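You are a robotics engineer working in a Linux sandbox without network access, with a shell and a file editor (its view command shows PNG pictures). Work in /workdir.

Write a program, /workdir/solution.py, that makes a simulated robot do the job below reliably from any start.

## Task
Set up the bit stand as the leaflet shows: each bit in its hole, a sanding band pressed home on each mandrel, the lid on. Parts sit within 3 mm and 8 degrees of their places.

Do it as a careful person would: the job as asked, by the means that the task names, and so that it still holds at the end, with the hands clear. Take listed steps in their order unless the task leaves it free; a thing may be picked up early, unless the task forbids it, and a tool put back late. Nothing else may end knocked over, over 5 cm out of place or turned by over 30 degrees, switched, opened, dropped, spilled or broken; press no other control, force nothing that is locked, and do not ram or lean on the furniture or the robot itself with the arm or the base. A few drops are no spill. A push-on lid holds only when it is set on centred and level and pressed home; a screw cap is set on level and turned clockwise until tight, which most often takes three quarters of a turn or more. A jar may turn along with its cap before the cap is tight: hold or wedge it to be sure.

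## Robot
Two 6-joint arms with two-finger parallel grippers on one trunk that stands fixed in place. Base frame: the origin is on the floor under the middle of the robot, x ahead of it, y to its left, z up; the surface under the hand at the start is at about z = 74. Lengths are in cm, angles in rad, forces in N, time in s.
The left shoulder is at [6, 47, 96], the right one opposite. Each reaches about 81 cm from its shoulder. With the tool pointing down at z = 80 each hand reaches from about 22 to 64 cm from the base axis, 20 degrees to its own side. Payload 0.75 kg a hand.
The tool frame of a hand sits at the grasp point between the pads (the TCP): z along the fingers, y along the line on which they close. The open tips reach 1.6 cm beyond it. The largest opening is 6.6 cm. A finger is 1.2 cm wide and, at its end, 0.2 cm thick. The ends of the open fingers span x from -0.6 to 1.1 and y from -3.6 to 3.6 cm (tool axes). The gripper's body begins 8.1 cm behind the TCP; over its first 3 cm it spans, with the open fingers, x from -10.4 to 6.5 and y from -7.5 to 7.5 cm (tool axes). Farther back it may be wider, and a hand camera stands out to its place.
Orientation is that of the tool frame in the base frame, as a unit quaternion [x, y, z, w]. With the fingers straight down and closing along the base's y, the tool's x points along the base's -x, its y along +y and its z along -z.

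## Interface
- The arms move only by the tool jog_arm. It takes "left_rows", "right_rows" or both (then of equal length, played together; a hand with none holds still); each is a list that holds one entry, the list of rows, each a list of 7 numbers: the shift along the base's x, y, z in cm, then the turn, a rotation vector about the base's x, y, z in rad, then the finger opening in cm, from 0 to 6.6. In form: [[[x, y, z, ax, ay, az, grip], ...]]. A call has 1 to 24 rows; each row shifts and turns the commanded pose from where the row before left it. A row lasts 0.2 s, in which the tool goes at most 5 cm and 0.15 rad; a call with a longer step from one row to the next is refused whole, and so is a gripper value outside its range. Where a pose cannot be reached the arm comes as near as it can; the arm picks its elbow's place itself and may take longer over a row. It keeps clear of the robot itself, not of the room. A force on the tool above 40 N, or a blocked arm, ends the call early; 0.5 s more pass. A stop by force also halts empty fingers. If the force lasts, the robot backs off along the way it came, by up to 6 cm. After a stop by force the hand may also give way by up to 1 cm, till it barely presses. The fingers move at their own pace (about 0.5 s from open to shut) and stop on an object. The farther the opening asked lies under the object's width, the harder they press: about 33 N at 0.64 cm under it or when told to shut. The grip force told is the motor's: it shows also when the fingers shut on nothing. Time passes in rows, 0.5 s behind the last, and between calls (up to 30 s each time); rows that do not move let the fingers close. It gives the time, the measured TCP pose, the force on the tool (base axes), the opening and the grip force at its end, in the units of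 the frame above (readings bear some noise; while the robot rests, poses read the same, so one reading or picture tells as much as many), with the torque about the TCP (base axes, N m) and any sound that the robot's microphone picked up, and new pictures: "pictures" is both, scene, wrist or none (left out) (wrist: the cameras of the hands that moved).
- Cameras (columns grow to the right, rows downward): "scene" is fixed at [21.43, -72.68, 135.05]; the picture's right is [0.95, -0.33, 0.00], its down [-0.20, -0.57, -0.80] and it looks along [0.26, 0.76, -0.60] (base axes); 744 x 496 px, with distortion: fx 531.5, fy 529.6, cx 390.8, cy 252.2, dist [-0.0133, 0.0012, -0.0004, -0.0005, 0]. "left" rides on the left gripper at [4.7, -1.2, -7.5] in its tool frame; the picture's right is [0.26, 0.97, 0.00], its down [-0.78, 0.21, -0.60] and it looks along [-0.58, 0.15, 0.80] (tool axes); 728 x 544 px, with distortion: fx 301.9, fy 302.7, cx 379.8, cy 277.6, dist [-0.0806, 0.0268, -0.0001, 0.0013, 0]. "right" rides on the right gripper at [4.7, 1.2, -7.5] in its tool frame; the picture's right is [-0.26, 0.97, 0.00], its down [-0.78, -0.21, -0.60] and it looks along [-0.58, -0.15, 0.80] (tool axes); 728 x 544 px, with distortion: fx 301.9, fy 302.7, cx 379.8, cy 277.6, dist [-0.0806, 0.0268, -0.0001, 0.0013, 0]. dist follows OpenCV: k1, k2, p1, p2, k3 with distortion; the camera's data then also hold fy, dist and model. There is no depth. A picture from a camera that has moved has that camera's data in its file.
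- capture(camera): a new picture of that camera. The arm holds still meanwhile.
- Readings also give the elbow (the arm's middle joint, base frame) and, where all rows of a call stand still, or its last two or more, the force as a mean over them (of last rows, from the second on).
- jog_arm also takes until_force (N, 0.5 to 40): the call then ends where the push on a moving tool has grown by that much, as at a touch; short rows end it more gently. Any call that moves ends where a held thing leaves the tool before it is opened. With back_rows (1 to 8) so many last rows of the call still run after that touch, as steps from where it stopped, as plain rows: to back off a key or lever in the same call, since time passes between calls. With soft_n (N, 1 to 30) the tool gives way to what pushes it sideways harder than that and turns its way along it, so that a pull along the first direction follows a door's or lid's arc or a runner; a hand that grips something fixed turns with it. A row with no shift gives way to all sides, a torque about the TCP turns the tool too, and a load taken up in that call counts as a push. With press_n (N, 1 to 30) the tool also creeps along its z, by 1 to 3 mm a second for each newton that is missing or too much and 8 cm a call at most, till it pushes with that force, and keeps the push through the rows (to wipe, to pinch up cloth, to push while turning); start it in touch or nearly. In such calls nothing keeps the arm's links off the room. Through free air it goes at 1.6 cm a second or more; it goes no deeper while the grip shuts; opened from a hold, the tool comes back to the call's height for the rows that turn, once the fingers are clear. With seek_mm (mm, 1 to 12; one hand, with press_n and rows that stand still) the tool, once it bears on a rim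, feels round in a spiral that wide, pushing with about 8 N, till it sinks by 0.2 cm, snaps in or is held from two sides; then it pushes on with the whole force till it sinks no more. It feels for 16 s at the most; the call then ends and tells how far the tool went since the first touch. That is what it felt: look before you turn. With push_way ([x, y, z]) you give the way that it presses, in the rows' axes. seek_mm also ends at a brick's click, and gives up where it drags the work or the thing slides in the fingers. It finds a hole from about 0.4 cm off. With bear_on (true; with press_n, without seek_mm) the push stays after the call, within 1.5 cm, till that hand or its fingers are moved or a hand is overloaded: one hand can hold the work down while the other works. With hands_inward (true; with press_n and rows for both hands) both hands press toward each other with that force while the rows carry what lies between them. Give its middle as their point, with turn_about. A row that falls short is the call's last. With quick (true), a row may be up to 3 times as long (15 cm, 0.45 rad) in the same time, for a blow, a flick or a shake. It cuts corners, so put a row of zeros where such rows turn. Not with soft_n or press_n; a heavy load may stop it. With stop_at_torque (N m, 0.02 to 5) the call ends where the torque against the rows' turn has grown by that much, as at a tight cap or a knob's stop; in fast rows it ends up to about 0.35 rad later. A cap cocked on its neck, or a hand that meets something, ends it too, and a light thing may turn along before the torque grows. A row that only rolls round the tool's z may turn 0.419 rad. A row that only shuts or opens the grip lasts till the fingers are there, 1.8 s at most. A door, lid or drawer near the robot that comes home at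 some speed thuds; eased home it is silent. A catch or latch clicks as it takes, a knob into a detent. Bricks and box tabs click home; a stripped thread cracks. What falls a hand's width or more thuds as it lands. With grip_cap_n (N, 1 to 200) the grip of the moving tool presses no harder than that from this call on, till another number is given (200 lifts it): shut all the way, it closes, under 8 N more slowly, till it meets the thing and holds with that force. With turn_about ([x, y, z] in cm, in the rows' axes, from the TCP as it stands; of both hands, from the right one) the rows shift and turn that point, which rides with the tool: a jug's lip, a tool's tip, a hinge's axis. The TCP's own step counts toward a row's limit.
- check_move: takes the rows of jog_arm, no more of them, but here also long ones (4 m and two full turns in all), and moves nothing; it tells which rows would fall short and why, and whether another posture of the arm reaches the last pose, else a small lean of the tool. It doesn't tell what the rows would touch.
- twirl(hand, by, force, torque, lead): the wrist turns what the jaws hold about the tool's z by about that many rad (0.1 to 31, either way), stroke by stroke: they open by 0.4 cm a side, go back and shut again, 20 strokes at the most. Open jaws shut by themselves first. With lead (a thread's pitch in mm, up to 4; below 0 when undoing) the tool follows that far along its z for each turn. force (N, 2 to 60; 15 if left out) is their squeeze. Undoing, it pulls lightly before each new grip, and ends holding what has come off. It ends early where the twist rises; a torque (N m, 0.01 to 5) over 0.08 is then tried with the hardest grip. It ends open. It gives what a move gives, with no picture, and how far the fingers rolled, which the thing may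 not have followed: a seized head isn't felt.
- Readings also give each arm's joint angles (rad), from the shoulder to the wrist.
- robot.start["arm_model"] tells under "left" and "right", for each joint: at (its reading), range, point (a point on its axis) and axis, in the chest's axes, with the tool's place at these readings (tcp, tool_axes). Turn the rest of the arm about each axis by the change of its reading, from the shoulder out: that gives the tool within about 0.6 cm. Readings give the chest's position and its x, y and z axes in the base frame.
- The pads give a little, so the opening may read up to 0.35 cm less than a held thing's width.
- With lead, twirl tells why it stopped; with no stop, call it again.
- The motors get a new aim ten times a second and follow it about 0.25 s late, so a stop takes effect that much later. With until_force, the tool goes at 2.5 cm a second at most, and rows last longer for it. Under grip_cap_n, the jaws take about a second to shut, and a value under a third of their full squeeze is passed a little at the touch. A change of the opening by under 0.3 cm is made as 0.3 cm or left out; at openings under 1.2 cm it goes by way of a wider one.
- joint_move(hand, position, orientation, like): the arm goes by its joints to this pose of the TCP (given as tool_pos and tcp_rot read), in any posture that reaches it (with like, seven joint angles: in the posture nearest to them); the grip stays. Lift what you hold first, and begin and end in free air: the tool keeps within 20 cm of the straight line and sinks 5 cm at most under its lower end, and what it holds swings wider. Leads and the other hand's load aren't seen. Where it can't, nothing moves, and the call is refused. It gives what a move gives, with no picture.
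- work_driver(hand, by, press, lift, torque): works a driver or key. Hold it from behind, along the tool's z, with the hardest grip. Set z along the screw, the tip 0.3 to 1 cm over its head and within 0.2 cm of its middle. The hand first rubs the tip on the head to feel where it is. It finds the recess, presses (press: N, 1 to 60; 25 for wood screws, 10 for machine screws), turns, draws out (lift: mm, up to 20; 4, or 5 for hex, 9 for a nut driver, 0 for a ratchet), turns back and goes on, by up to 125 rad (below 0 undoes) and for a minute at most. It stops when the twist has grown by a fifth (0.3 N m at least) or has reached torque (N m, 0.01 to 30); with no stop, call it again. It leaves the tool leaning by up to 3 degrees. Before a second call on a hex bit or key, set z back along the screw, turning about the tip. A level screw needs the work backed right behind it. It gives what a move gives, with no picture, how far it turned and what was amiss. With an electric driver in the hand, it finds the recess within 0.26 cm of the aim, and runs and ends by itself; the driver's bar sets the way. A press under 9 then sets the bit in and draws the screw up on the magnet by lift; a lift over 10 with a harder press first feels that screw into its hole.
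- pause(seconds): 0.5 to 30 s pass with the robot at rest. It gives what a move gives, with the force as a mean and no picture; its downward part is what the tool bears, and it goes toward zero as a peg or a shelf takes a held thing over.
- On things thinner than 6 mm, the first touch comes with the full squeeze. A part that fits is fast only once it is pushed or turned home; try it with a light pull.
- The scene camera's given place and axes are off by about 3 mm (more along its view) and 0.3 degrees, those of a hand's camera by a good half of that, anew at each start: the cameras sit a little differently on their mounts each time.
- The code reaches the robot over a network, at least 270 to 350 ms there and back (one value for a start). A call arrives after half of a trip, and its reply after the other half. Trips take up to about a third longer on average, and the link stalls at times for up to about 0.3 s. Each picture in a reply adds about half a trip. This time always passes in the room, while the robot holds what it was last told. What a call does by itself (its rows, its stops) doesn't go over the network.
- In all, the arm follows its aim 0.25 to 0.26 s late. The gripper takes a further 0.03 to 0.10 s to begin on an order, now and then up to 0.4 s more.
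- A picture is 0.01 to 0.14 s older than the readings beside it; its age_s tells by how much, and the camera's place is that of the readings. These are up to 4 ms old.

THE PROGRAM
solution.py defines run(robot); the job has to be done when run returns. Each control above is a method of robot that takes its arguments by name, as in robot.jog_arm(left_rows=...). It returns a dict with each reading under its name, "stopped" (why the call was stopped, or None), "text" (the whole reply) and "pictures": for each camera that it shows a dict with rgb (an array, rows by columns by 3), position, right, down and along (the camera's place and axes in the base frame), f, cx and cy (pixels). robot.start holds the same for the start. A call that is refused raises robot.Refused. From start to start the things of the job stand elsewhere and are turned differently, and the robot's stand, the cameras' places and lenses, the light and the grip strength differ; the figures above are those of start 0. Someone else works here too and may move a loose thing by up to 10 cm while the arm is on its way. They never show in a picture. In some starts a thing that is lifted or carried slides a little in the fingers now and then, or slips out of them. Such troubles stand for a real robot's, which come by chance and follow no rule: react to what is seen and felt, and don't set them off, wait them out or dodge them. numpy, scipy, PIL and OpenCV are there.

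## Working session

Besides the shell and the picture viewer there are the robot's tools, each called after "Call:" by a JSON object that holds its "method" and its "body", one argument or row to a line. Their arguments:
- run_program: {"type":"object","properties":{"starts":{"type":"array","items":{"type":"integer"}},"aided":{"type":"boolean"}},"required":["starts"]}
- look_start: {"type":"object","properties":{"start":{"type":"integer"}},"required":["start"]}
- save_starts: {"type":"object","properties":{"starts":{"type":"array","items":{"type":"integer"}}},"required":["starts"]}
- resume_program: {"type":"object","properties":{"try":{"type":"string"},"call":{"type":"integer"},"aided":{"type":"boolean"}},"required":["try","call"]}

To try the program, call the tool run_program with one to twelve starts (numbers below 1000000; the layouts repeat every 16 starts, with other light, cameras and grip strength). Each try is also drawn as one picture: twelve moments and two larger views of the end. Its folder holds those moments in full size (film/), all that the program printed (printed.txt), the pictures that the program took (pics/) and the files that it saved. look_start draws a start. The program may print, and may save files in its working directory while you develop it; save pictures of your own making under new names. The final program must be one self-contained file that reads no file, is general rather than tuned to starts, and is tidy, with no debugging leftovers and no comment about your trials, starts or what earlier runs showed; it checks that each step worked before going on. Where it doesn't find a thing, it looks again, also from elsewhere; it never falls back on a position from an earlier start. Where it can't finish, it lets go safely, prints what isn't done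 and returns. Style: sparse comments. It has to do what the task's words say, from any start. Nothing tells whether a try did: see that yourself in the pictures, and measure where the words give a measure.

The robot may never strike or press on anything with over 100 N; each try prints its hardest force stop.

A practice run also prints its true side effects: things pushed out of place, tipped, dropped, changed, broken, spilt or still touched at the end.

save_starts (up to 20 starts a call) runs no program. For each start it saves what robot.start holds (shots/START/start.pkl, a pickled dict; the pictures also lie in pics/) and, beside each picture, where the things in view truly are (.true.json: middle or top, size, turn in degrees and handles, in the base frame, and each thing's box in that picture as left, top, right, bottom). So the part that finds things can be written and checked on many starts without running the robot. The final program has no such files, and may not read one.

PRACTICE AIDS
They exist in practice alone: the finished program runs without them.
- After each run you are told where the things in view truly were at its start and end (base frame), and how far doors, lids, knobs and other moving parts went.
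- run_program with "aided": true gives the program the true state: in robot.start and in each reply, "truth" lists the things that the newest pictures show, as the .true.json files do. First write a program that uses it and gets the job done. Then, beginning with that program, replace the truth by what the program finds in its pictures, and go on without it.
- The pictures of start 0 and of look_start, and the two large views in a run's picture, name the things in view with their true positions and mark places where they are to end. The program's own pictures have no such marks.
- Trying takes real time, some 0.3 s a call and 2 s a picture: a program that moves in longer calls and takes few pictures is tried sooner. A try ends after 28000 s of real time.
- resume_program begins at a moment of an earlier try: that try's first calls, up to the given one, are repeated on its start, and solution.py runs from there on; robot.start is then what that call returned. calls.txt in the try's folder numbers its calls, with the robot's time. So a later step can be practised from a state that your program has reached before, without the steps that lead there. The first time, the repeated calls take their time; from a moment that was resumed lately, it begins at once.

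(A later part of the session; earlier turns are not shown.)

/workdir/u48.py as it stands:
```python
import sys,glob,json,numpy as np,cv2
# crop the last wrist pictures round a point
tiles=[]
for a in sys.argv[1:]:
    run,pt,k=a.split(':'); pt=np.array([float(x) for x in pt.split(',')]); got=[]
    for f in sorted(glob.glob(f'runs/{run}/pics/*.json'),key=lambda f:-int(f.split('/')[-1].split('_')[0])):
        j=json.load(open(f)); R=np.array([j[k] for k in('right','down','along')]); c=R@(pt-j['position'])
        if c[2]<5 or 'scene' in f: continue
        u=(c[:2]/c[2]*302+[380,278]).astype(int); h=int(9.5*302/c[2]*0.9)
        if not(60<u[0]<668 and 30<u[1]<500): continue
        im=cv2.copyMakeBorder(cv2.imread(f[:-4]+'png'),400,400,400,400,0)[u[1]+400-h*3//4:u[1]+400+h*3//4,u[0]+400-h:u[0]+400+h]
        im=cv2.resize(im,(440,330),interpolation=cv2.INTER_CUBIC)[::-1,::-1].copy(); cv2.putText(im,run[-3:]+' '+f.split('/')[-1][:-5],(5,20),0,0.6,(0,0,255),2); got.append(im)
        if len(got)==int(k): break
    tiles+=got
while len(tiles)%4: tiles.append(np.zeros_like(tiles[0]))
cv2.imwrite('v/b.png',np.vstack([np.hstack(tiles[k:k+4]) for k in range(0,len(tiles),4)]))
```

Call:
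{"method": "run_program", "body": {
  "starts": [122,123,124,125,126,127,128,129,130,131,132,133]
}}

```text
start 122: the program ran to its end; ended at 2983 s after 2061 calls; force stops 0; side effects: none; picture: runs/090_start122/film.png
truly, at the start (base frame, cm): bit stand base middle [51.6, 4.3, 75.3], turned 58.0 degrees; ceramic flame bit middle [52.3, 25.6, 77.1], turned -89.0 degrees; carbide barrel bit middle [48.1, 32.7, 77.0], turned -89.0 degrees; silicone polisher bit middle [48.3, 22.0, 77.2], turned -89.0 degrees; nylon brush bit middle [52.2, 29.3, 77.1], turned -89.0 degrees; band mandrel middle [48.2, 29.1, 77.0], turned -89.0 degrees; band mandrel middle [48.3, 25.5, 77.0], turned -89.0 degrees; band mandrel middle [52.1, 32.8, 77.0], turned -89.0 degrees; band mandrel middle [52.4, 22.0, 77.0], turned -89.0 degrees; bit stand lid middle [47.1, -33.0, 77.6], turned 179.0 degrees; brown sanding band middle [42.1, -11.3, 74.4], turned 123.0 degrees; yellow sanding band middle [37.8, -18.7, 74.4], turned -124.0 degrees; pink sanding band middle [57.2, -7.3, 74.4], turned -80.0 degrees; blue sanding band middle [41.0, -2.6, 74.4], turned -77.0 degrees; bit board middle [50.3, 27.4, 75.2], turned -89.0 degrees; band board middle [52.2, -26.8, 74.6], turned -94.0 degrees
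truly, at the end (base frame, cm): bit stand base middle [51.6, 4.3, 75.3], turned 58.0 degrees; ceramic flame bit middle [50.3, -1.0, 77.1], turned -150.0 degrees; carbide barrel bit middle [52.1, 1.9, 77.0], turned -150.0 degrees; silicone polisher bit middle [54.0, 4.8, 77.2], turned -122.0 degrees; nylon brush bit middle [55.8, 7.7, 77.1], turned -135.0 degrees; band mandrel middle [49.2, 3.8, 77.0], turned -147.0 degrees; band mandrel middle [47.4, 0.8, 77.0], turned -142.0 degrees; band mandrel middle [52.9, 9.5, 77.0], turned -126.0 degrees; band mandrel middle [51.1, 6.7, 77.0], turned -117.0 degrees; bit stand lid middle [51.7, 4.3, 78.8], turned -122.0 degrees; brown sanding band middle [47.4, 0.8, 78.3], turned 55.0 degrees; yellow sanding band middle [49.2, 3.8, 78.3], turned 114.0 degrees; pink sanding band middle [51.0, 6.7, 78.3], turned 139.0 degrees; blue sanding band middle [52.8, 9.5, 78.3], turned 141.0 degrees; bit board middle [50.4, 27.3, 75.2], turned -90.0 degrees; band board middle [52.2, -26.8, 74.6], turned -94.0 degrees
The bit stand is set up.

start 123: the program ran to its end; ended at 3771 s after 2634 calls; force stops 0; side effects: none; picture: runs/090_start123/film.png
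truly, at the start (base frame, cm): bit stand base middle [46.8, 11.3, 75.3], turned -92.0 degrees; ceramic flame bit middle [53.0, 29.8, 77.1], turned -81.0 degrees; carbide barrel bit middle [47.9, 36.3, 77.0], turned -81.0 degrees; silicone polisher bit middle [49.6, 25.6, 77.2], turned -81.0 degrees; nylon brush bit middle [52.4, 33.4, 77.1], turned -81.0 degrees; band mandrel middle [48.5, 32.7, 77.0], turned -81.0 degrees; band mandrel middle [49.1, 29.2, 77.0], turned -81.0 degrees; band mandrel middle [51.9, 36.9, 77.0], turned -81.0 degrees; band mandrel middle [53.6, 26.2, 77.0], turned -81.0 degrees; bit stand lid middle [53.2, -27.9, 77.7], turned 77.0 degrees; brown sanding band middle [50.3, -6.4, 74.4], turned -155.0 degrees; yellow sanding band middle [55.5, 13.3, 74.4], turned 97.0 degrees; pink sanding band middle [46.9, -6.3, 74.4], turned -55.0 degrees; blue sanding band middle [45.5, -12.8, 74.4], turned -23.0 degrees; band board middle [48.7, -26.3, 74.6], turned -89.0 degrees; bit board middle [50.7, 31.3, 75.2], turned -81.0 degrees
truly, at the end (base frame, cm): bit stand base middle [46.8, 11.3, 75.3], turned -92.0 degrees; ceramic flame bit middle [45.3, 16.5, 77.1], turned -124.0 degrees; carbide barrel bit middle [45.2, 13.1, 77.0], turned 1.0 degrees; band mandrel middle [48.5, 12.9, 77.0], turned -129.0 degrees; band mandrel middle [48.6, 16.4, 77.0], turned -114.0 degrees; band mandrel middle [48.4, 9.6, 77.0], turned -106.0 degrees; bit stand lid middle [46.8, 11.3, 78.8], turned 88.0 degrees; brown sanding band middle [48.6, 16.5, 78.3], turned 22.0 degrees; yellow sanding band middle [48.5, 12.9, 78.3], turned 2.0 degrees; pink sanding band middle [48.4, 9.7, 78.3], turned 5.0 degrees; bit board middle [50.1, 31.8, 75.2], turned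 -87.0 degrees; band board middle [48.7, -26.3, 74.6], turned -89.0 degrees
Trying again: the fingers got no good hold of the mandrel.
Trying again: the mandrel has slipped out of the fingers.
Trying again: the board has moved.
Trying again: the left arm was stopped on its way: stopped in row 24 (left hand): the held thing left the tool; the commanded pose is now the measured one.
Trying again: the mandrel came up with the yellow band.
The bit stand is set up.

start 124: the program ran to its end; ended at 3331 s after 2277 calls; force stops 1, the hardest at 40 N; side effects: none; picture: runs/090_start124/film.png
truly, at the start (base frame, cm): bit stand base middle [51.1, 0.0, 75.3], turned -96.0 degrees; ceramic flame bit middle [51.6, 30.1, 77.1], turned -87.0 degrees; carbide barrel bit middle [47.3, 37.1, 77.0], turned -87.0 degrees; silicone polisher bit middle [47.7, 26.3, 77.2], turned -87.0 degrees; nylon brush bit middle [51.4, 33.7, 77.1], turned -87.0 degrees; band mandrel middle [47.5, 33.5, 77.0], turned -87.0 degrees; band mandrel middle [47.6, 29.9, 77.0], turned -87.0 degrees; band mandrel middle [51.3, 37.3, 77.0], turned -87.0 degrees; band mandrel middle [51.8, 26.5, 77.0], turned -87.0 degrees; bit stand lid middle [55.5, -25.7, 77.7], turned 165.0 degrees; brown sanding band middle [59.8, -4.6, 74.4], turned -137.0 degrees; yellow sanding band middle [54.1, 14.9, 74.4], turned -15.0 degrees; pink sanding band middle [34.8, -31.0, 74.4], turned 125.0 degrees; blue sanding band middle [30.9, -37.9, 74.4], turned -155.0 degrees; bit board middle [49.5, 31.8, 75.2], turned -87.0 degrees; band board middle [51.0, -21.8, 74.6], turned -90.0 degrees
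truly, at the end (base frame, cm): bit stand base middle [51.1, 0.0, 75.3], turned -96.0 degrees; ceramic flame bit middle [50.0, 5.3, 77.1], turned -137.0 degrees; carbide barrel bit middle [49.7, 1.9, 77.0], turned -65.0 degrees; silicone polisher bit middle [49.3, -1.6, 77.2], turned -57.0 degrees; nylon brush bit middle [48.9, -4.9, 77.1], turned -60.0 degrees; band mandrel middle [53.0, 1.6, 77.0], turned -52.0 degrees; band mandrel middle [53.3, 4.9, 77.0], turned -41.0 degrees; band mandrel middle [52.6, -1.8, 77.0], turned -151.0 degrees; bit stand lid middle [51.2, 0.0, 78.8], turned -96.0 degrees; brown sanding band middle [53.2, 4.9, 78.3], turned 151.0 degrees; yellow sanding band middle [52.9, 1.7, 78.3], turned 90.0 degrees; pink sanding band middle [52.5, -1.8, 78.3], turned 133.0 degrees; bit board middle [49.5, 31.9, 75.2], turned -88.0 degrees; band board middle [51.0, -21.8, 74.6], turned -90.0 degrees
Trying again: the fingers got no good hold of the mandrel.
Trying again: the mandrel came up with the brown band.
The bit stand is set up.

start 125: the program ran to its end; ended at 2804 s after 1968 calls; force stops 0; side effects: none; picture: runs/090_start125/film.png
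truly, at the start (base frame, cm): bit stand base middle [48.9, 5.2, 75.3], turned 37.0 degrees; ceramic flame bit middle [54.2, 25.0, 77.1], turned -86.0 degrees; carbide barrel bit middle [49.6, 31.8, 77.0], turned -86.0 degrees; silicone polisher bit middle [50.4, 21.1, 77.2], turned -86.0 degrees; nylon brush bit middle [53.8, 28.6, 77.1], turned -86.0 degrees; band mandrel middle [49.9, 28.2, 77.0], turned -86.0 degrees; band mandrel middle [50.2, 24.7, 77.0], turned -86.0 degrees; band mandrel middle [53.6, 32.1, 77.0], turned -86.0 degrees; band mandrel middle [54.5, 21.4, 77.0], turned -86.0 degrees; bit stand lid middle [55.2, -33.1, 77.7], turned 103.0 degrees; brown sanding band middle [50.2, -7.3, 74.4], turned 3.0 degrees; yellow sanding band middle [33.1, -17.7, 74.4], turned 8.0 degrees; pink sanding band middle [60.4, -8.6, 74.4], turned 17.0 degrees; blue sanding band middle [36.5, -36.0, 74.4], turned -180.0 degrees; bit board middle [52.0, 26.6, 75.2], turned -86.0 degrees; band board middle [52.6, -27.9, 74.6], turned -94.0 degrees
truly, at the end (base frame, cm): bit stand base middle [48.9, 5.2, 75.3], turned 37.0 degrees; ceramic flame bit middle [45.8, 0.8, 77.1], turned -133.0 degrees; carbide barrel bit middle [48.5, 2.9, 77.0], turned -152.0 degrees; silicone polisher bit middle [51.2, 4.9, 77.2], turned -140.0 degrees; nylon brush bit middle [54.0, 6.9, 77.1], turned -119.0 degrees; band mandrel middle [46.4, 5.6, 77.0], turned -143.0 degrees; band mandrel middle [43.8, 3.5, 77.0], turned -133.0 degrees; band mandrel middle [51.9, 9.7, 77.0], turned -144.0 degrees; band mandrel middle [49.2, 7.6, 77.0], turned -117.0 degrees; bit stand lid middle [48.9, 5.2, 78.8], turned -143.0 degrees; brown sanding band middle [43.7, 3.4, 78.3], turned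 93.0 degrees; yellow sanding band middle [46.4, 5.6, 78.3], turned 130.0 degrees; pink sanding band middle [49.3, 7.5, 78.3], turned 140.0 degrees; blue sanding band middle [51.8, 9.7, 78.3], turned -99.0 degrees; bit board middle [52.5, 26.7, 75.2], turned -81.0 degrees; band board middle [52.6, -27.9, 74.6], turned -94.0 degrees
The bit stand is set up.

start 126: the program ran to its end; ended at 3765 s after 2715 calls; force stops 1, the hardest at 40 N; side effects: none; picture: runs/090_start126/film.png
truly, at the start (base frame, cm): bit stand base middle [48.9, 0.5, 75.3], turned 7.0 degrees; ceramic flame bit middle [51.1, 24.6, 77.1], turned -90.0 degrees; carbide barrel bit middle [47.1, 31.9, 77.0], turned -90.0 degrees; silicone polisher bit middle [47.0, 21.1, 77.2], turned -90.0 degrees; nylon brush bit middle [51.0, 28.3, 77.1], turned -90.0 degrees; band mandrel middle [47.1, 28.3, 77.0], turned -90.0 degrees; band mandrel middle [47.1, 24.7, 77.0], turned -90.0 degrees; band mandrel middle [51.1, 31.8, 77.0], turned -90.0 degrees; band mandrel middle [51.1, 21.0, 77.0], turned -90.0 degrees; bit stand lid middle [53.7, -26.8, 77.7], turned -89.0 degrees; brown sanding band middle [48.0, -10.4, 74.4], turned -33.0 degrees; yellow sanding band middle [49.9, -38.6, 74.4], turned -15.0 degrees; pink sanding band middle [39.7, -14.9, 74.4], turned 84.0 degrees; blue sanding band middle [42.1, -11.9, 74.4], turned -117.0 degrees; band board middle [50.7, -26.9, 74.6], turned -89.0 degrees; bit board middle [49.1, 26.4, 75.2], turned -90.0 degrees
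truly, at the end (base frame, cm): bit stand base middle [48.9, 0.5, 75.3], turned 7.0 degrees; ceramic flame bit middle [44.1, -1.8, 77.1], turned -141.0 degrees; carbide barrel bit middle [47.4, -1.3, 77.0], turned -69.0 degrees; silicone polisher bit middle [50.8, -1.0, 77.1], turned -142.0 degrees; nylon brush bit middle [54.1, -0.5, 77.1], turned -148.0 degrees; band mandrel middle [47.0, 1.9, 77.0], turned -127.0 degrees; band mandrel middle [43.6, 1.5, 77.0], turned -153.0 degrees; band mandrel middle [53.7, 2.8, 77.0], turned -149.0 degrees; band mandrel middle [50.3, 2.4, 77.0], turned -136.0 degrees; bit stand lid middle [48.8, 0.6, 78.8], turned 7.0 degrees; brown sanding band middle [43.6, 1.5, 78.3], turned 95.0 degrees; yellow sanding band middle [46.9, 1.9, 78.3], turned 4.0 degrees; pink sanding band middle [50.3, 2.5, 78.3], turned 29.0 degrees; blue sanding band middle [53.7, 2.7, 78.3], turned 152.0 degrees; bit board middle [49.5, 26.2, 75.2], turned -90.0 degrees; band board middle [50.7, -26.9, 74.6], turned -89.0 degrees
Trying again: the fingers got no good hold of the brown band.
The bit stand is set up.

start 127: the program ran to its end; ended at 3477 s after 2379 calls; force stops 0; side effects: none; picture: runs/090_start127/film.png
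truly, at the start (base frame, cm): bit stand base middle [51.1, 8.8, 75.3], turned -124.0 degrees; ceramic flame bit middle [53.0, 29.9, 77.1], turned -92.0 degrees; carbide barrel bit middle [49.3, 37.3, 77.0], turned -92.0 degrees; silicone polisher bit middle [48.8, 26.5, 77.2], turned -92.0 degrees; nylon brush bit middle [53.1, 33.6, 77.1], turned -92.0 degrees; band mandrel middle [49.1, 33.7, 77.0], turned -92.0 degrees; band mandrel middle [49.0, 30.1, 77.0], turned -92.0 degrees; band mandrel middle [53.3, 37.1, 77.0], turned -92.0 degrees; band mandrel middle [52.9, 26.3, 77.0], turned -92.0 degrees; bit stand lid middle [48.0, -20.4, 77.7], turned 15.0 degrees; brown sanding band middle [47.9, -3.3, 74.4], turned -78.0 degrees; yellow sanding band middle [32.5, -31.6, 74.4], turned -58.0 degrees; pink sanding band middle [46.0, -7.0, 74.4], turned 72.0 degrees; blue sanding band middle [51.7, -40.1, 74.4], turned -135.0 degrees; bit board middle [51.1, 31.8, 75.2], turned -92.0 degrees; band board middle [49.1, -22.3, 74.6], turned -90.0 degrees
truly, at the end (base frame, cm): bit stand base middle [51.1, 8.8, 75.3], turned -124.0 degrees; ceramic flame bit middle [52.5, 14.1, 77.1], turned -122.0 degrees; carbide barrel bit middle [50.6, 11.2, 77.0], turned -126.0 degrees; silicone polisher bit middle [48.7, 8.4, 77.2], turned -133.0 degrees; nylon brush bit middle [46.8, 5.6, 77.1], turned -124.0 degrees; band mandrel middle [53.4, 9.4, 77.0], turned -132.0 degrees; band mandrel middle [55.3, 12.2, 77.0], turned -119.0 degrees; band mandrel middle [49.6, 3.6, 77.0], turned -133.0 degrees; band mandrel middle [51.5, 6.5, 77.0], turned -77.0 degrees; bit stand lid middle [51.2, 8.9, 78.8], turned 56.0 degrees; brown sanding band middle [55.2, 12.2, 78.3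], turned 95.0 degrees; yellow sanding band middle [53.4, 9.4, 78.3], turned 62.0 degrees; pink sanding band middle [51.4, 6.6, 78.3], turned 52.0 degrees; blue sanding band middle [49.6, 3.6, 78.3], turned 150.0 degrees; bit board middle [51.4, 31.6, 75.2], turned -90.0 degrees; band board middle [49.1, -22.3, 74.6], turned -90.0 degrees
Trying again: the fingers got no good hold of the pink band.
Trying again: the fingers got no good hold of the pink band.
The bit stand is set up.

start 128: the program ran to its end; ended at 3798 s after 2519 calls; force stops 0; side effects: none; picture: runs/090_start128/film.png
truly, at the start (base frame, cm): bit stand base middle [51.6, 4.8, 75.3], turned 120.0 degrees; ceramic flame bit middle [51.1, 24.9, 77.1], turned -92.0 degrees; carbide barrel bit middle [47.3, 32.2, 77.0], turned -92.0 degrees; silicone polisher bit middle [46.9, 21.5, 77.2], turned -92.0 degrees; nylon brush bit middle [51.1, 28.5, 77.1], turned -92.0 degrees; band mandrel middle [47.2, 28.6, 77.0], turned -92.0 degrees; band mandrel middle [47.1, 25.0, 77.0], turned -92.0 degrees; band mandrel middle [51.3, 32.1, 77.0], turned -92.0 degrees; band mandrel middle [50.9, 21.3, 77.0], turned -92.0 degrees; bit stand lid middle [49.9, -31.1, 77.7], turned -84.0 degrees; brown sanding band middle [47.4, -9.2, 74.4], turned -19.0 degrees; yellow sanding band middle [56.0, -18.5, 74.4], turned 22.0 degrees; pink sanding band middle [39.5, -38.1, 75.2], turned 148.0 degrees; blue sanding band middle [63.1, -10.9, 74.4], turned -5.0 degrees; band board middle [46.9, -31.4, 74.6], turned -84.0 degrees; bit board middle [49.1, 26.8, 75.2], turned -92.0 degrees
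truly, at the end (base frame, cm): bit stand base middle [51.6, 4.8, 75.3], turned 120.0 degrees; ceramic flame bit middle [55.6, 1.3, 77.1], turned -146.0 degrees; carbide barrel bit middle [53.9, 4.2, 77.0], turned -57.0 degrees; silicone polisher bit middle [52.2, 7.1, 77.2], turned -141.0 degrees; nylon brush bit middle [50.4, 10.0, 77.1], turned -127.0 degrees; band mandrel middle [51.0, 2.4, 77.0], turned -142.0 degrees; band mandrel middle [52.7, -0.5, 77.0], turned -151.0 degrees; band mandrel middle [47.5, 8.4, 77.0], turned -136.0 degrees; band mandrel middle [49.2, 5.4, 77.0], turned -130.0 degrees; bit stand lid middle [51.6, 4.8, 78.8], turned -60.0 degrees; brown sanding band middle [52.7, -0.5, 78.3], turned 120.0 degrees; yellow sanding band middle [51.1, 2.4, 78.3], turned 110.0 degrees; pink sanding band middle [49.2, 5.5, 78.3], turned 93.0 degrees; blue sanding band middle [47.5, 8.4, 78.3], turned 107.0 degrees; band board middle [46.9, -31.4, 74.6], turned -84.0 degrees; bit board middle [49.2, 26.9, 75.2], turned -93.0 degrees
Trying again: the fingers do not get round the blue band.
The bit stand is set up.

start 129: the program ran to its end; ended at 3145 s after 2077 calls; force stops 0; side effects: none; picture: runs/090_start129/film.png
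truly, at the start (base frame, cm): bit stand base middle [45.7, 3.4, 75.3], turned 119.0 degrees; ceramic flame bit middle [52.6, 30.5, 77.1], turned -84.0 degrees; carbide barrel bit middle [47.8, 37.2, 77.0], turned -84.0 degrees; silicone polisher bit middle [48.9, 26.5, 77.2], turned -84.0 degrees; nylon brush bit middle [52.1, 34.1, 77.1], turned -84.0 degrees; band mandrel middle [48.6, 30.1, 77.0], turned -84.0 degrees; band mandrel middle [51.8, 37.6, 77.0], turned -84.0 degrees; band mandrel middle [53.0, 26.9, 77.0], turned -84.0 degrees; bit stand lid middle [53.6, -24.8, 77.7], turned 75.0 degrees; brown sanding band middle [57.4, -7.3, 74.4], turned 48.0 degrees; yellow sanding band middle [45.9, -9.4, 74.4], turned 26.0 degrees; pink sanding band middle [33.9, -7.6, 74.4], turned -2.0 degrees; blue sanding band middle [30.9, -34.2, 74.4], turned -70.0 degrees; bit board middle [50.4, 32.1, 75.2], turned -84.0 degrees; band board middle [51.0, -21.8, 74.6], turned -90.0 degrees; bit stand leaflet middle [75.6, 8.1, 87.3], turned -86.0 degrees
truly, at the end (base frame, cm): bit stand base middle [45.7, 3.4, 75.3], turned 119.0 degrees; ceramic flame bit middle [49.7, -0.2, 77.1], turned -149.0 degrees; carbide barrel bit middle [48.0, 2.7, 77.0], turned -148.0 degrees; silicone polisher bit middle [46.5, 5.7, 77.2], turned -147.0 degrees; nylon brush bit middle [44.8, 8.7, 77.1], turned -126.0 degrees; band mandrel middle [45.0, 1.1, 77.0], turned -131.0 degrees; band mandrel middle [46.7, -1.8, 77.0], turned -151.0 degrees; band mandrel middle [41.7, 7.1, 77.0], turned -145.0 degrees; band mandrel middle [43.4, 4.1, 77.0], turned -130.0 degrees; bit stand lid middle [45.8, 3.5, 78.8], turned 119.0 degrees; brown sanding band middle [46.6, -1.8, 78.3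], turned 116.0 degrees; yellow sanding band middle [45.0, 1.1, 78.3], turned 112.0 degrees; pink sanding band middle [43.3, 4.1, 78.3], turned 118.0 degrees; blue sanding band middle [41.7, 7.0, 78.3], turned 168.0 degrees; bit board middle [50.7, 32.0, 75.2], turned -84.0 degrees; band board middle [51.0, -21.8, 74.6], turned -90.0 degrees
The bit stand is set up.

start 130: the program ran to its end; ended at 4000 s after 2640 calls; force stops 0; side effects: none; picture: runs/090_start130/film.png
truly, at the start (base frame, cm): bit stand base middle [53.4, 8.6, 75.3], turned -123.0 degrees; ceramic flame bit middle [56.7, 31.0, 77.1], turned -91.0 degrees; carbide barrel bit middle [52.8, 38.2, 77.0], turned -91.0 degrees; silicone polisher bit middle [52.6, 27.5, 77.2], turned -91.0 degrees; nylon brush bit middle [56.7, 34.6, 77.1], turned -91.0 degrees; band mandrel middle [52.8, 34.6, 77.0], turned -91.0 degrees; band mandrel middle [52.7, 31.0, 77.0], turned -91.0 degrees; band mandrel middle [56.8, 38.2, 77.0], turned -91.0 degrees; band mandrel middle [56.6, 27.4, 77.0], turned -91.0 degrees; bit stand lid middle [60.1, -15.4, 77.7], turned 64.0 degrees; brown sanding band middle [39.1, -13.8, 74.4], turned -52.0 degrees; yellow sanding band middle [48.3, -38.5, 74.4], turned -68.0 degrees; pink sanding band middle [48.7, -18.6, 75.2], turned 170.0 degrees; blue sanding band middle [36.2, -7.1, 74.4], turned 115.0 degrees; bit board middle [54.7, 32.8, 75.2], turned -91.0 degrees; band board middle [56.0, -21.8, 74.6], turned -90.0 degrees
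truly, at the end (base frame, cm): bit stand base middle [53.4, 8.6, 75.3], turned -123.0 degrees; ceramic flame bit middle [54.8, 13.8, 77.1], turned -125.0 degrees; carbide barrel bit middle [52.9, 11.0, 77.0], turned -122.0 degrees; silicone polisher bit middle [51.1, 8.1, 77.2], turned -136.0 degrees; nylon brush bit middle [49.2, 5.3, 77.1], turned -144.0 degrees; band mandrel middle [55.8, 9.2, 77.0], turned -126.0 degrees; band mandrel middle [57.6, 12.0, 77.0], turned -117.0 degrees; band mandrel middle [52.0, 3.4, 77.0], turned -149.0 degrees; band mandrel middle [53.9, 6.3, 77.0], turned -132.0 degrees; bit stand lid middle [53.5, 8.7, 78.8], turned 57.0 degrees; brown sanding band middle [57.5, 12.0, 78.3], turned 105.0 degrees; yellow sanding band middle [55.7, 9.2, 78.3], turned 42.0 degrees; pink sanding band middle [53.8, 6.2, 78.3], turned -85.0 degrees; blue sanding band middle [51.9, 3.4, 78.3], turned 76.0 degrees; bit board middle [55.4, 32.5, 75.2], turned -90.0 degrees; band board middle [56.0, -21.8, 74.6], turned -90.0 degrees
Trying again: the yellow band is not where it was.
Trying again: the mandrel came up with the pink band.
The bit stand is set up.

start 131: the program ran to its end; ended at 2765 s after 1791 calls; force stops 0; side effects: none; picture: runs/090_start131/film.png
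truly, at the start (base frame, cm): bit stand base middle [50.9, 5.3, 75.3], turned -91.0 degrees; ceramic flame bit middle [52.2, 24.4, 77.1], turned -106.0 degrees; carbide barrel bit middle [50.3, 32.4, 77.0], turned -106.0 degrees; silicone polisher bit middle [47.4, 22.0, 77.2], turned -106.0 degrees; nylon brush bit middle [53.2, 27.9, 77.1], turned -106.0 degrees; band mandrel middle [49.4, 28.9, 77.0], turned -106.0 degrees; band mandrel middle [48.4, 25.5, 77.0], turned -106.0 degrees; band mandrel middle [54.2, 31.3, 77.0], turned -106.0 degrees; band mandrel middle [51.3, 20.9, 77.0], turned -106.0 degrees; bit stand lid middle [53.9, -20.9, 77.7], turned 61.0 degrees; brown sanding band middle [55.2, -40.5, 74.4], turned 71.0 degrees; yellow sanding band middle [41.3, 0.2, 74.4], turned -133.0 degrees; pink sanding band middle [44.5, -7.6, 74.4], turned -68.0 degrees; blue sanding band middle [50.3, -36.0, 74.4], turned 80.0 degrees; band board middle [50.1, -25.2, 74.6], turned -95.0 degrees; bit board middle [50.8, 26.7, 75.2], turned -106.0 degrees
truly, at the end (base frame, cm): bit stand base middle [50.8, 5.3, 75.3], turned -91.0 degrees; ceramic flame bit middle [49.3, 10.4, 77.1], turned -128.0 degrees; carbide barrel bit middle [49.2, 7.1, 77.0], turned -129.0 degrees; silicone polisher bit middle [49.2, 3.6, 77.2], turned -133.0 degrees; nylon brush bit middle [49.0, 0.2, 77.1], turned -147.0 degrees; band mandrel middle [52.5, 7.0, 77.0], turned -134.0 degrees; band mandrel middle [52.6, 10.4, 77.0], turned -136.0 degrees; band mandrel middle [52.5, 3.5, 77.0], turned -150.0 degrees; bit stand lid middle [50.9, 5.4, 78.8], turned 89.0 degrees; brown sanding band middle [52.6, 10.5, 78.3], turned 161.0 degrees; yellow sanding band middle [52.5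, 7.0, 78.3], turned 45.0 degrees; pink sanding band middle [52.4, 3.5, 78.3], turned 120.0 degrees; blue sanding band middle [52.4, 0.1, 78.3], turned -131.0 degrees; band board middle [50.1, -25.2, 74.6], turned -95.0 degrees; bit board middle [51.1, 26.5, 75.2], turned -106.0 degrees
The bit stand is set up.

start 132: the program ran to its end; ended at 2791 s after 1992 calls; force stops 0; side effects: none; picture: runs/090_start132/film.png
truly, at the start (base frame, cm): bit stand base middle [51.6, 6.6, 75.3], turned -157.0 degrees; ceramic flame bit middle [53.8, 29.4, 77.1], turned -104.0 degrees; carbide barrel bit middle [51.6, 37.3, 77.0], turned -104.0 degrees; silicone polisher bit middle [49.0, 26.9, 77.2], turned -104.0 degrees; nylon brush bit middle [54.6, 32.9, 77.1], turned -104.0 degrees; band mandrel middle [50.7, 33.8, 77.0], turned -104.0 degrees; band mandrel middle [49.9, 30.3, 77.0], turned -104.0 degrees; band mandrel middle [55.5, 36.4, 77.0], turned -104.0 degrees; band mandrel middle [52.9, 25.9, 77.0], turned -104.0 degrees; bit stand lid middle [52.2, -27.1, 77.7], turned -91.0 degrees; brown sanding band middle [51.0, -6.4, 74.4], turned 117.0 degrees; yellow sanding band middle [47.1, -12.9, 74.4], turned -86.0 degrees; pink sanding band middle [32.2, -5.5, 74.4], turned -166.0 degrees; blue sanding band middle [36.6, -5.9, 74.4], turned -120.0 degrees; band board middle [49.2, -27.0, 74.6], turned -91.0 degrees; bit board middle [52.3, 31.6, 75.2], turned -104.0 degrees
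truly, at the end (base frame, cm): bit stand base middle [51.6, 6.6, 75.3], turned -157.0 degrees; ceramic flame bit middle [55.6, 10.1, 77.1], turned -117.0 degrees; carbide barrel bit middle [52.4, 8.8, 77.0], turned -132.0 degrees; silicone polisher bit middle [49.3, 7.5, 77.1], turned -144.0 degrees; nylon brush bit middle [46.1, 6.2, 77.1], turned -137.0 degrees; band mandrel middle [53.8, 5.7, 77.0], turned -142.0 degrees; band mandrel middle [56.9, 7.1, 77.0], turned -148.0 degrees; band mandrel middle [47.5, 3.0, 77.0], turned -137.0 degrees; band mandrel middle [50.6, 4.4, 77.0], turned -120.0 degrees; bit stand lid middle [51.6, 6.6, 78.8], turned 24.0 degrees; brown sanding band middle [56.8, 7.1, 78.3], turned 45.0 degrees; yellow sanding band middle [53.9, 5.8, 78.3], turned 118.0 degrees; pink sanding band middle [50.6, 4.5, 78.3], turned -30.0 degrees; blue sanding band middle [47.4, 3.0, 78.3], turned 106.0 degrees; band board middle [49.2, -27.0, 74.6], turned -91.0 degrees; bit board middle [52.5, 31.5, 75.2], turned -106.0 degrees
Trying again: the yellow band is not where it was.
The bit stand is set up.

start 133: the program ran to its end; ended at 2433 s after 1489 calls; force stops 0; side effects: none; picture: runs/090_start133/film.png
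truly, at the start (base frame, cm): bit stand base middle [48.2, 2.4, 75.3], turned -34.0 degrees; ceramic flame bit middle [52.9, 24.8, 77.1], turned -81.0 degrees; carbide barrel bit middle [47.7, 31.3, 77.0], turned -81.0 degrees; silicone polisher bit middle [49.5, 20.7, 77.2], turned -81.0 degrees; nylon brush bit middle [52.2, 28.4, 77.1], turned -81.0 degrees; band mandrel middle [48.3, 27.7, 77.0], turned -81.0 degrees; band mandrel middle [48.9, 24.2, 77.0], turned -81.0 degrees; band mandrel middle [51.7, 31.9, 77.0], turned -81.0 degrees; band mandrel middle [53.5, 21.3, 77.0], turned -81.0 degrees; bit stand lid middle [52.7, -32.0, 77.7], turned -97.0 degrees; brown sanding band middle [35.3, -10.2, 74.4], turned 22.0 degrees; yellow sanding band middle [52.7, -19.7, 75.2], turned 103.0 degrees; pink sanding band middle [42.8, -21.1, 75.2], turned -142.0 degrees; blue sanding band middle [48.8, -11.1, 74.4], turned 46.0 degrees; band board middle [48.8, -27.6, 74.6], turned -85.0 degrees; bit board middle [50.6, 26.3, 75.2], turned -81.0 degrees
truly, at the end (base frame, cm): bit stand base middle [48.2, 2.4, 75.3], turned -34.0 degrees; ceramic flame bit middle [53.0, 24.7, 77.1], turned -81.0 degrees; carbide barrel bit middle [47.9, 31.2, 77.0], turned -81.0 degrees; silicone polisher bit middle [49.6, 20.5, 77.1], turned -81.0 degrees; nylon brush bit middle [52.3, 28.3, 77.1], turned -81.0 degrees; band mandrel middle [47.7, 4.8, 77.0], turned -132.0 degrees; band mandrel middle [44.9, 6.6, 77.0], turned -133.0 degrees; band mandrel middle [53.3, 0.9, 77.0], turned -145.0 degrees; band mandrel middle [50.5, 2.8, 77.0], turned -131.0 degrees; bit stand lid middle [52.7, -32.0, 77.7], turned -97.0 degrees; brown sanding band middle [44.9, 6.6, 78.3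], turned 114.0 degrees; yellow sanding band middle [47.6, 4.8, 78.3], turned 36.0 degrees; pink sanding band middle [50.4, 2.8, 78.3], turned 114.0 degrees; blue sanding band middle [54.7, -4.9, 74.4], turned 119.0 degrees; band board middle [48.8, -27.6, 74.6], turned -85.0 degrees; bit board middle [50.7, 26.2, 75.2], turned -81.0 degrees
Trying again: no hand can get at the blue band.
Trying again: no hand can get at the blue band.
Trying again: no hand can get at the blue band.
Trying again: no hand can get at the blue band.
Trying again: no hand can get at the blue band.
Trying again: no hand can get at the blue band.
Trying again: no hand can get at the blue band.
Trying again: no hand can get at the blue band.
Trying again: no hand can get at the blue band.
Trying again: no hand can get at the blue band.
Trying again: no hand can get at the blue band.
Trying again: no hand can get at the blue band.
Stopping: no hand can get at the blue band.
Not done: blue, flame, carbide, polisher, brush, lid.
```

```bash
cd /workdir; cmp solution.py cores/core088.py && echo same; python u48.py 090_start123:46.8,11.3,78:4 090_start124:51.1,0,78:4 090_start131:50.8,5.3,78:4 090_start133:54,-3.5,75:4; cat u44.py
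```

```text
same
import sys,glob,json,numpy as np,cv2
from PIL import Image
from core import *
np.set_printoptions(precision=1,suppress=True)
run,colour,lo,hi=sys.argv[1],sys.argv[2],int(sys.argv[3]),int(sys.argv[4])
T={int(l.split()[0]):l.split()[1] for l in open(f'runs/{run}/calls.txt')}
for f in sorted(glob.glob(f'runs/{run}/pics/*_right.png'),key=lambda f:int(f.split('/')[-1].split('_')[0])):
    n=int(f.split('/')[-1].split('_')[0])
    if not lo<=n<=hi: continue
    j=json.load(open(f[:-3]+'json')); j['rgb']=np.array(Image.open(f).convert('RGB'))
    px=j['rgb'][:180:4,::4].reshape(-1,3); gain=190/np.median(px[px.sum(1)>np.percentile(px.sum(1),40)],axis=0)
    v=View(j,np.array([j[k] for k in('right','down','along')]).T,np.array(j['position']),gain)
    P=[v.on_plane(m,74.4)[0][:2] for p,m in patches(v,colour)]
    print(n,T.get(n),v.o,[p for p in P if p[0]<40 and abs(p[1]+7)<10])
```

View /workdir/v/b.png

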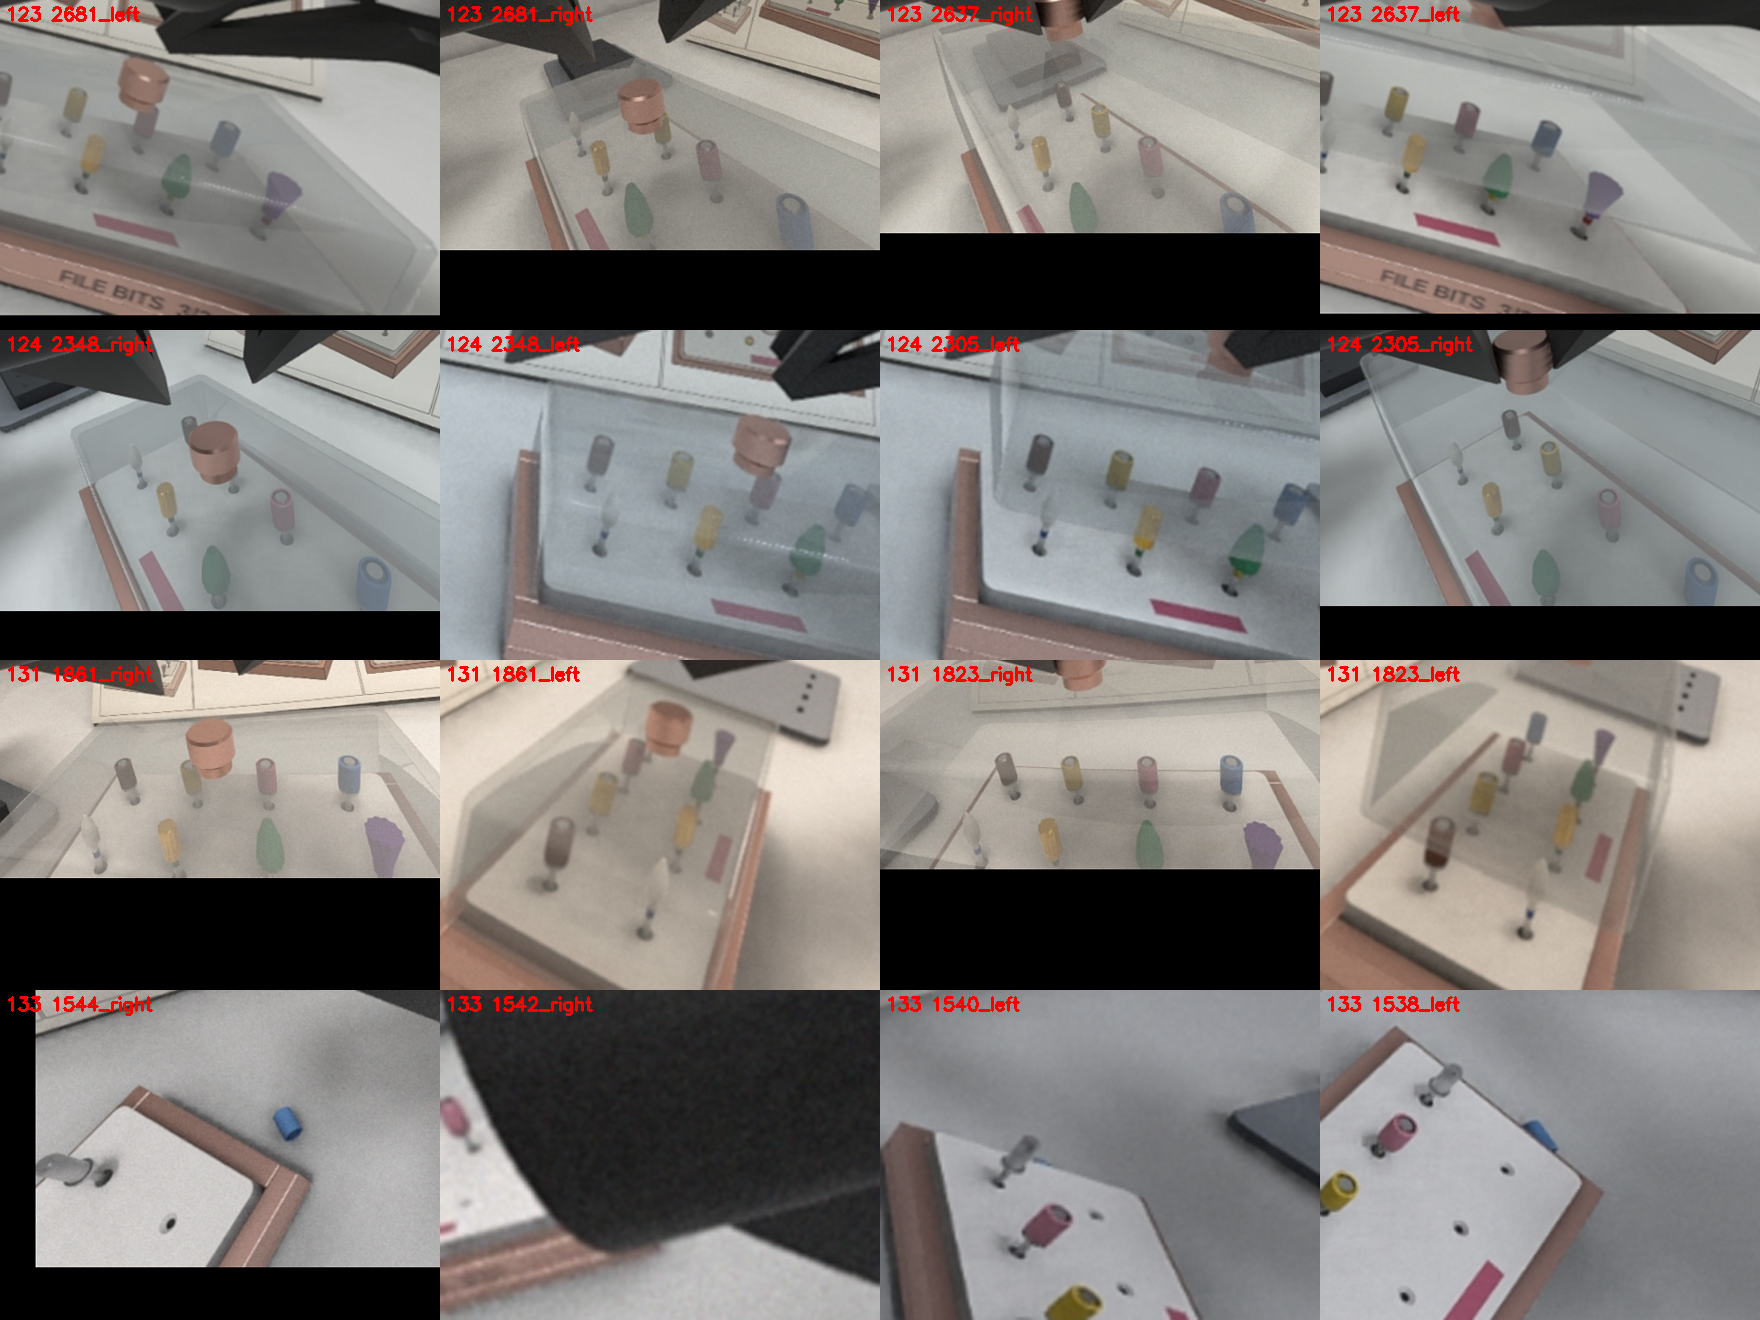

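```bash
cd /workdir && cmp solution.py runs/090_start133/solution.py && echo "solution.py is the tested file"; grep -nE '^\s*(import|from) |open\(|pickle|imread|imwrite|truth|sys\.path|/workdir' solution.py; echo --- comments; grep -nE '#' solution.py | grep -v -- '-------' | cut -c1-170; echo --- prints; grep -n 'print(' solution.py; sed 's/if p\[0\]<40 and abs(p\[1\]+7)<10/if 40<p[0]<62 and -18<p[1]<2/' u44.py > u53.py; timeout 100 python u53.py 090_start133 blue 0 1400 | grep array | awk 'NR%3==1' | cut -c1-110 | tail -32
```

```text
solution.py is the tested file
2:import contextlib
3:import copy
4:import functools
5:import itertools
7:import cv2
8:import numpy as np
9:from scipy.optimize import linear_sum_assignment
10:from scipy.spatial import ConvexHull, cKDTree
11:from scipy.spatial.transform import Rotation
--- comments
122:# The leaflet's plan, left to right as seen from the label.
126:# Logarithms of red and of blue over green.
139:# How a bit lies: the height of its axis at the foot, and its slope.
169:        shape.sharp[start:start + 20] = 0.05  # shadows blur the lower edges
660:        self.keyed = kind != 'band'  # whether it is known which end is the foot
801:        for length, enough in ((0.8, 0.6), (0.4, 0.8)) if search else ():  # the edge of a shadow may have caught the fit
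1533:                oblique = thing.on('board') and np.sin(2 * (azimuth - thing.carrier.yaw())) ** 2  # a slot's corners are its weak spots
2182:            band.flip()  # it only snaps on with one end first
2226:        if self.home is None and any(t.tugs for t in self.things):  # tugging at a bit may drag the board along
--- prints
2250:                print(f'Trying again: {trouble}.')
2281:        print(f'Stopping: {trouble}.')
2284:    print(f'Not done: {", ".join(undone)}.' if undone else 'The bit stand is set up.')
9 35.8 [ 41.5  -6.7 100. ] [array([ 49.2, -11.9])]
84 294.3 [ 39.2 -30.   99.8] [array([ 48. , -12.7])]
111 325.6 [ 32.2 -28.9  98.4] [array([ 47.6, -12.2])]
201 448.7 [27.6 -7.2 90.4] [array([ 50.7, -11.8])]
257 520.0 [ 32.9 -11.9  90.7] [array([ 50. , -11.6])]
321 613.7 [ 32.8 -12.   90.3] [array([ 50. , -11.6])]
635 1066.6 [ 45.8 -20.2  83.3] [array([ 48.6, -12. ])]
675 1115.1 [ 35.  -12.4  81. ] [array([ 50.9, -10.8])]
821 1304.6 [46.7  2.3 90.7] [array([55.1, -5. ])]
949 1454.0 [46.4  2.3 90.5] [array([55.2, -5. ])]
1073 1640.0 [45.1  2.2 92.6] [array([55.3, -5.1])]
1371 2083.6 [48.   0.3 90.2] [array([55.2, -5. ])]
```

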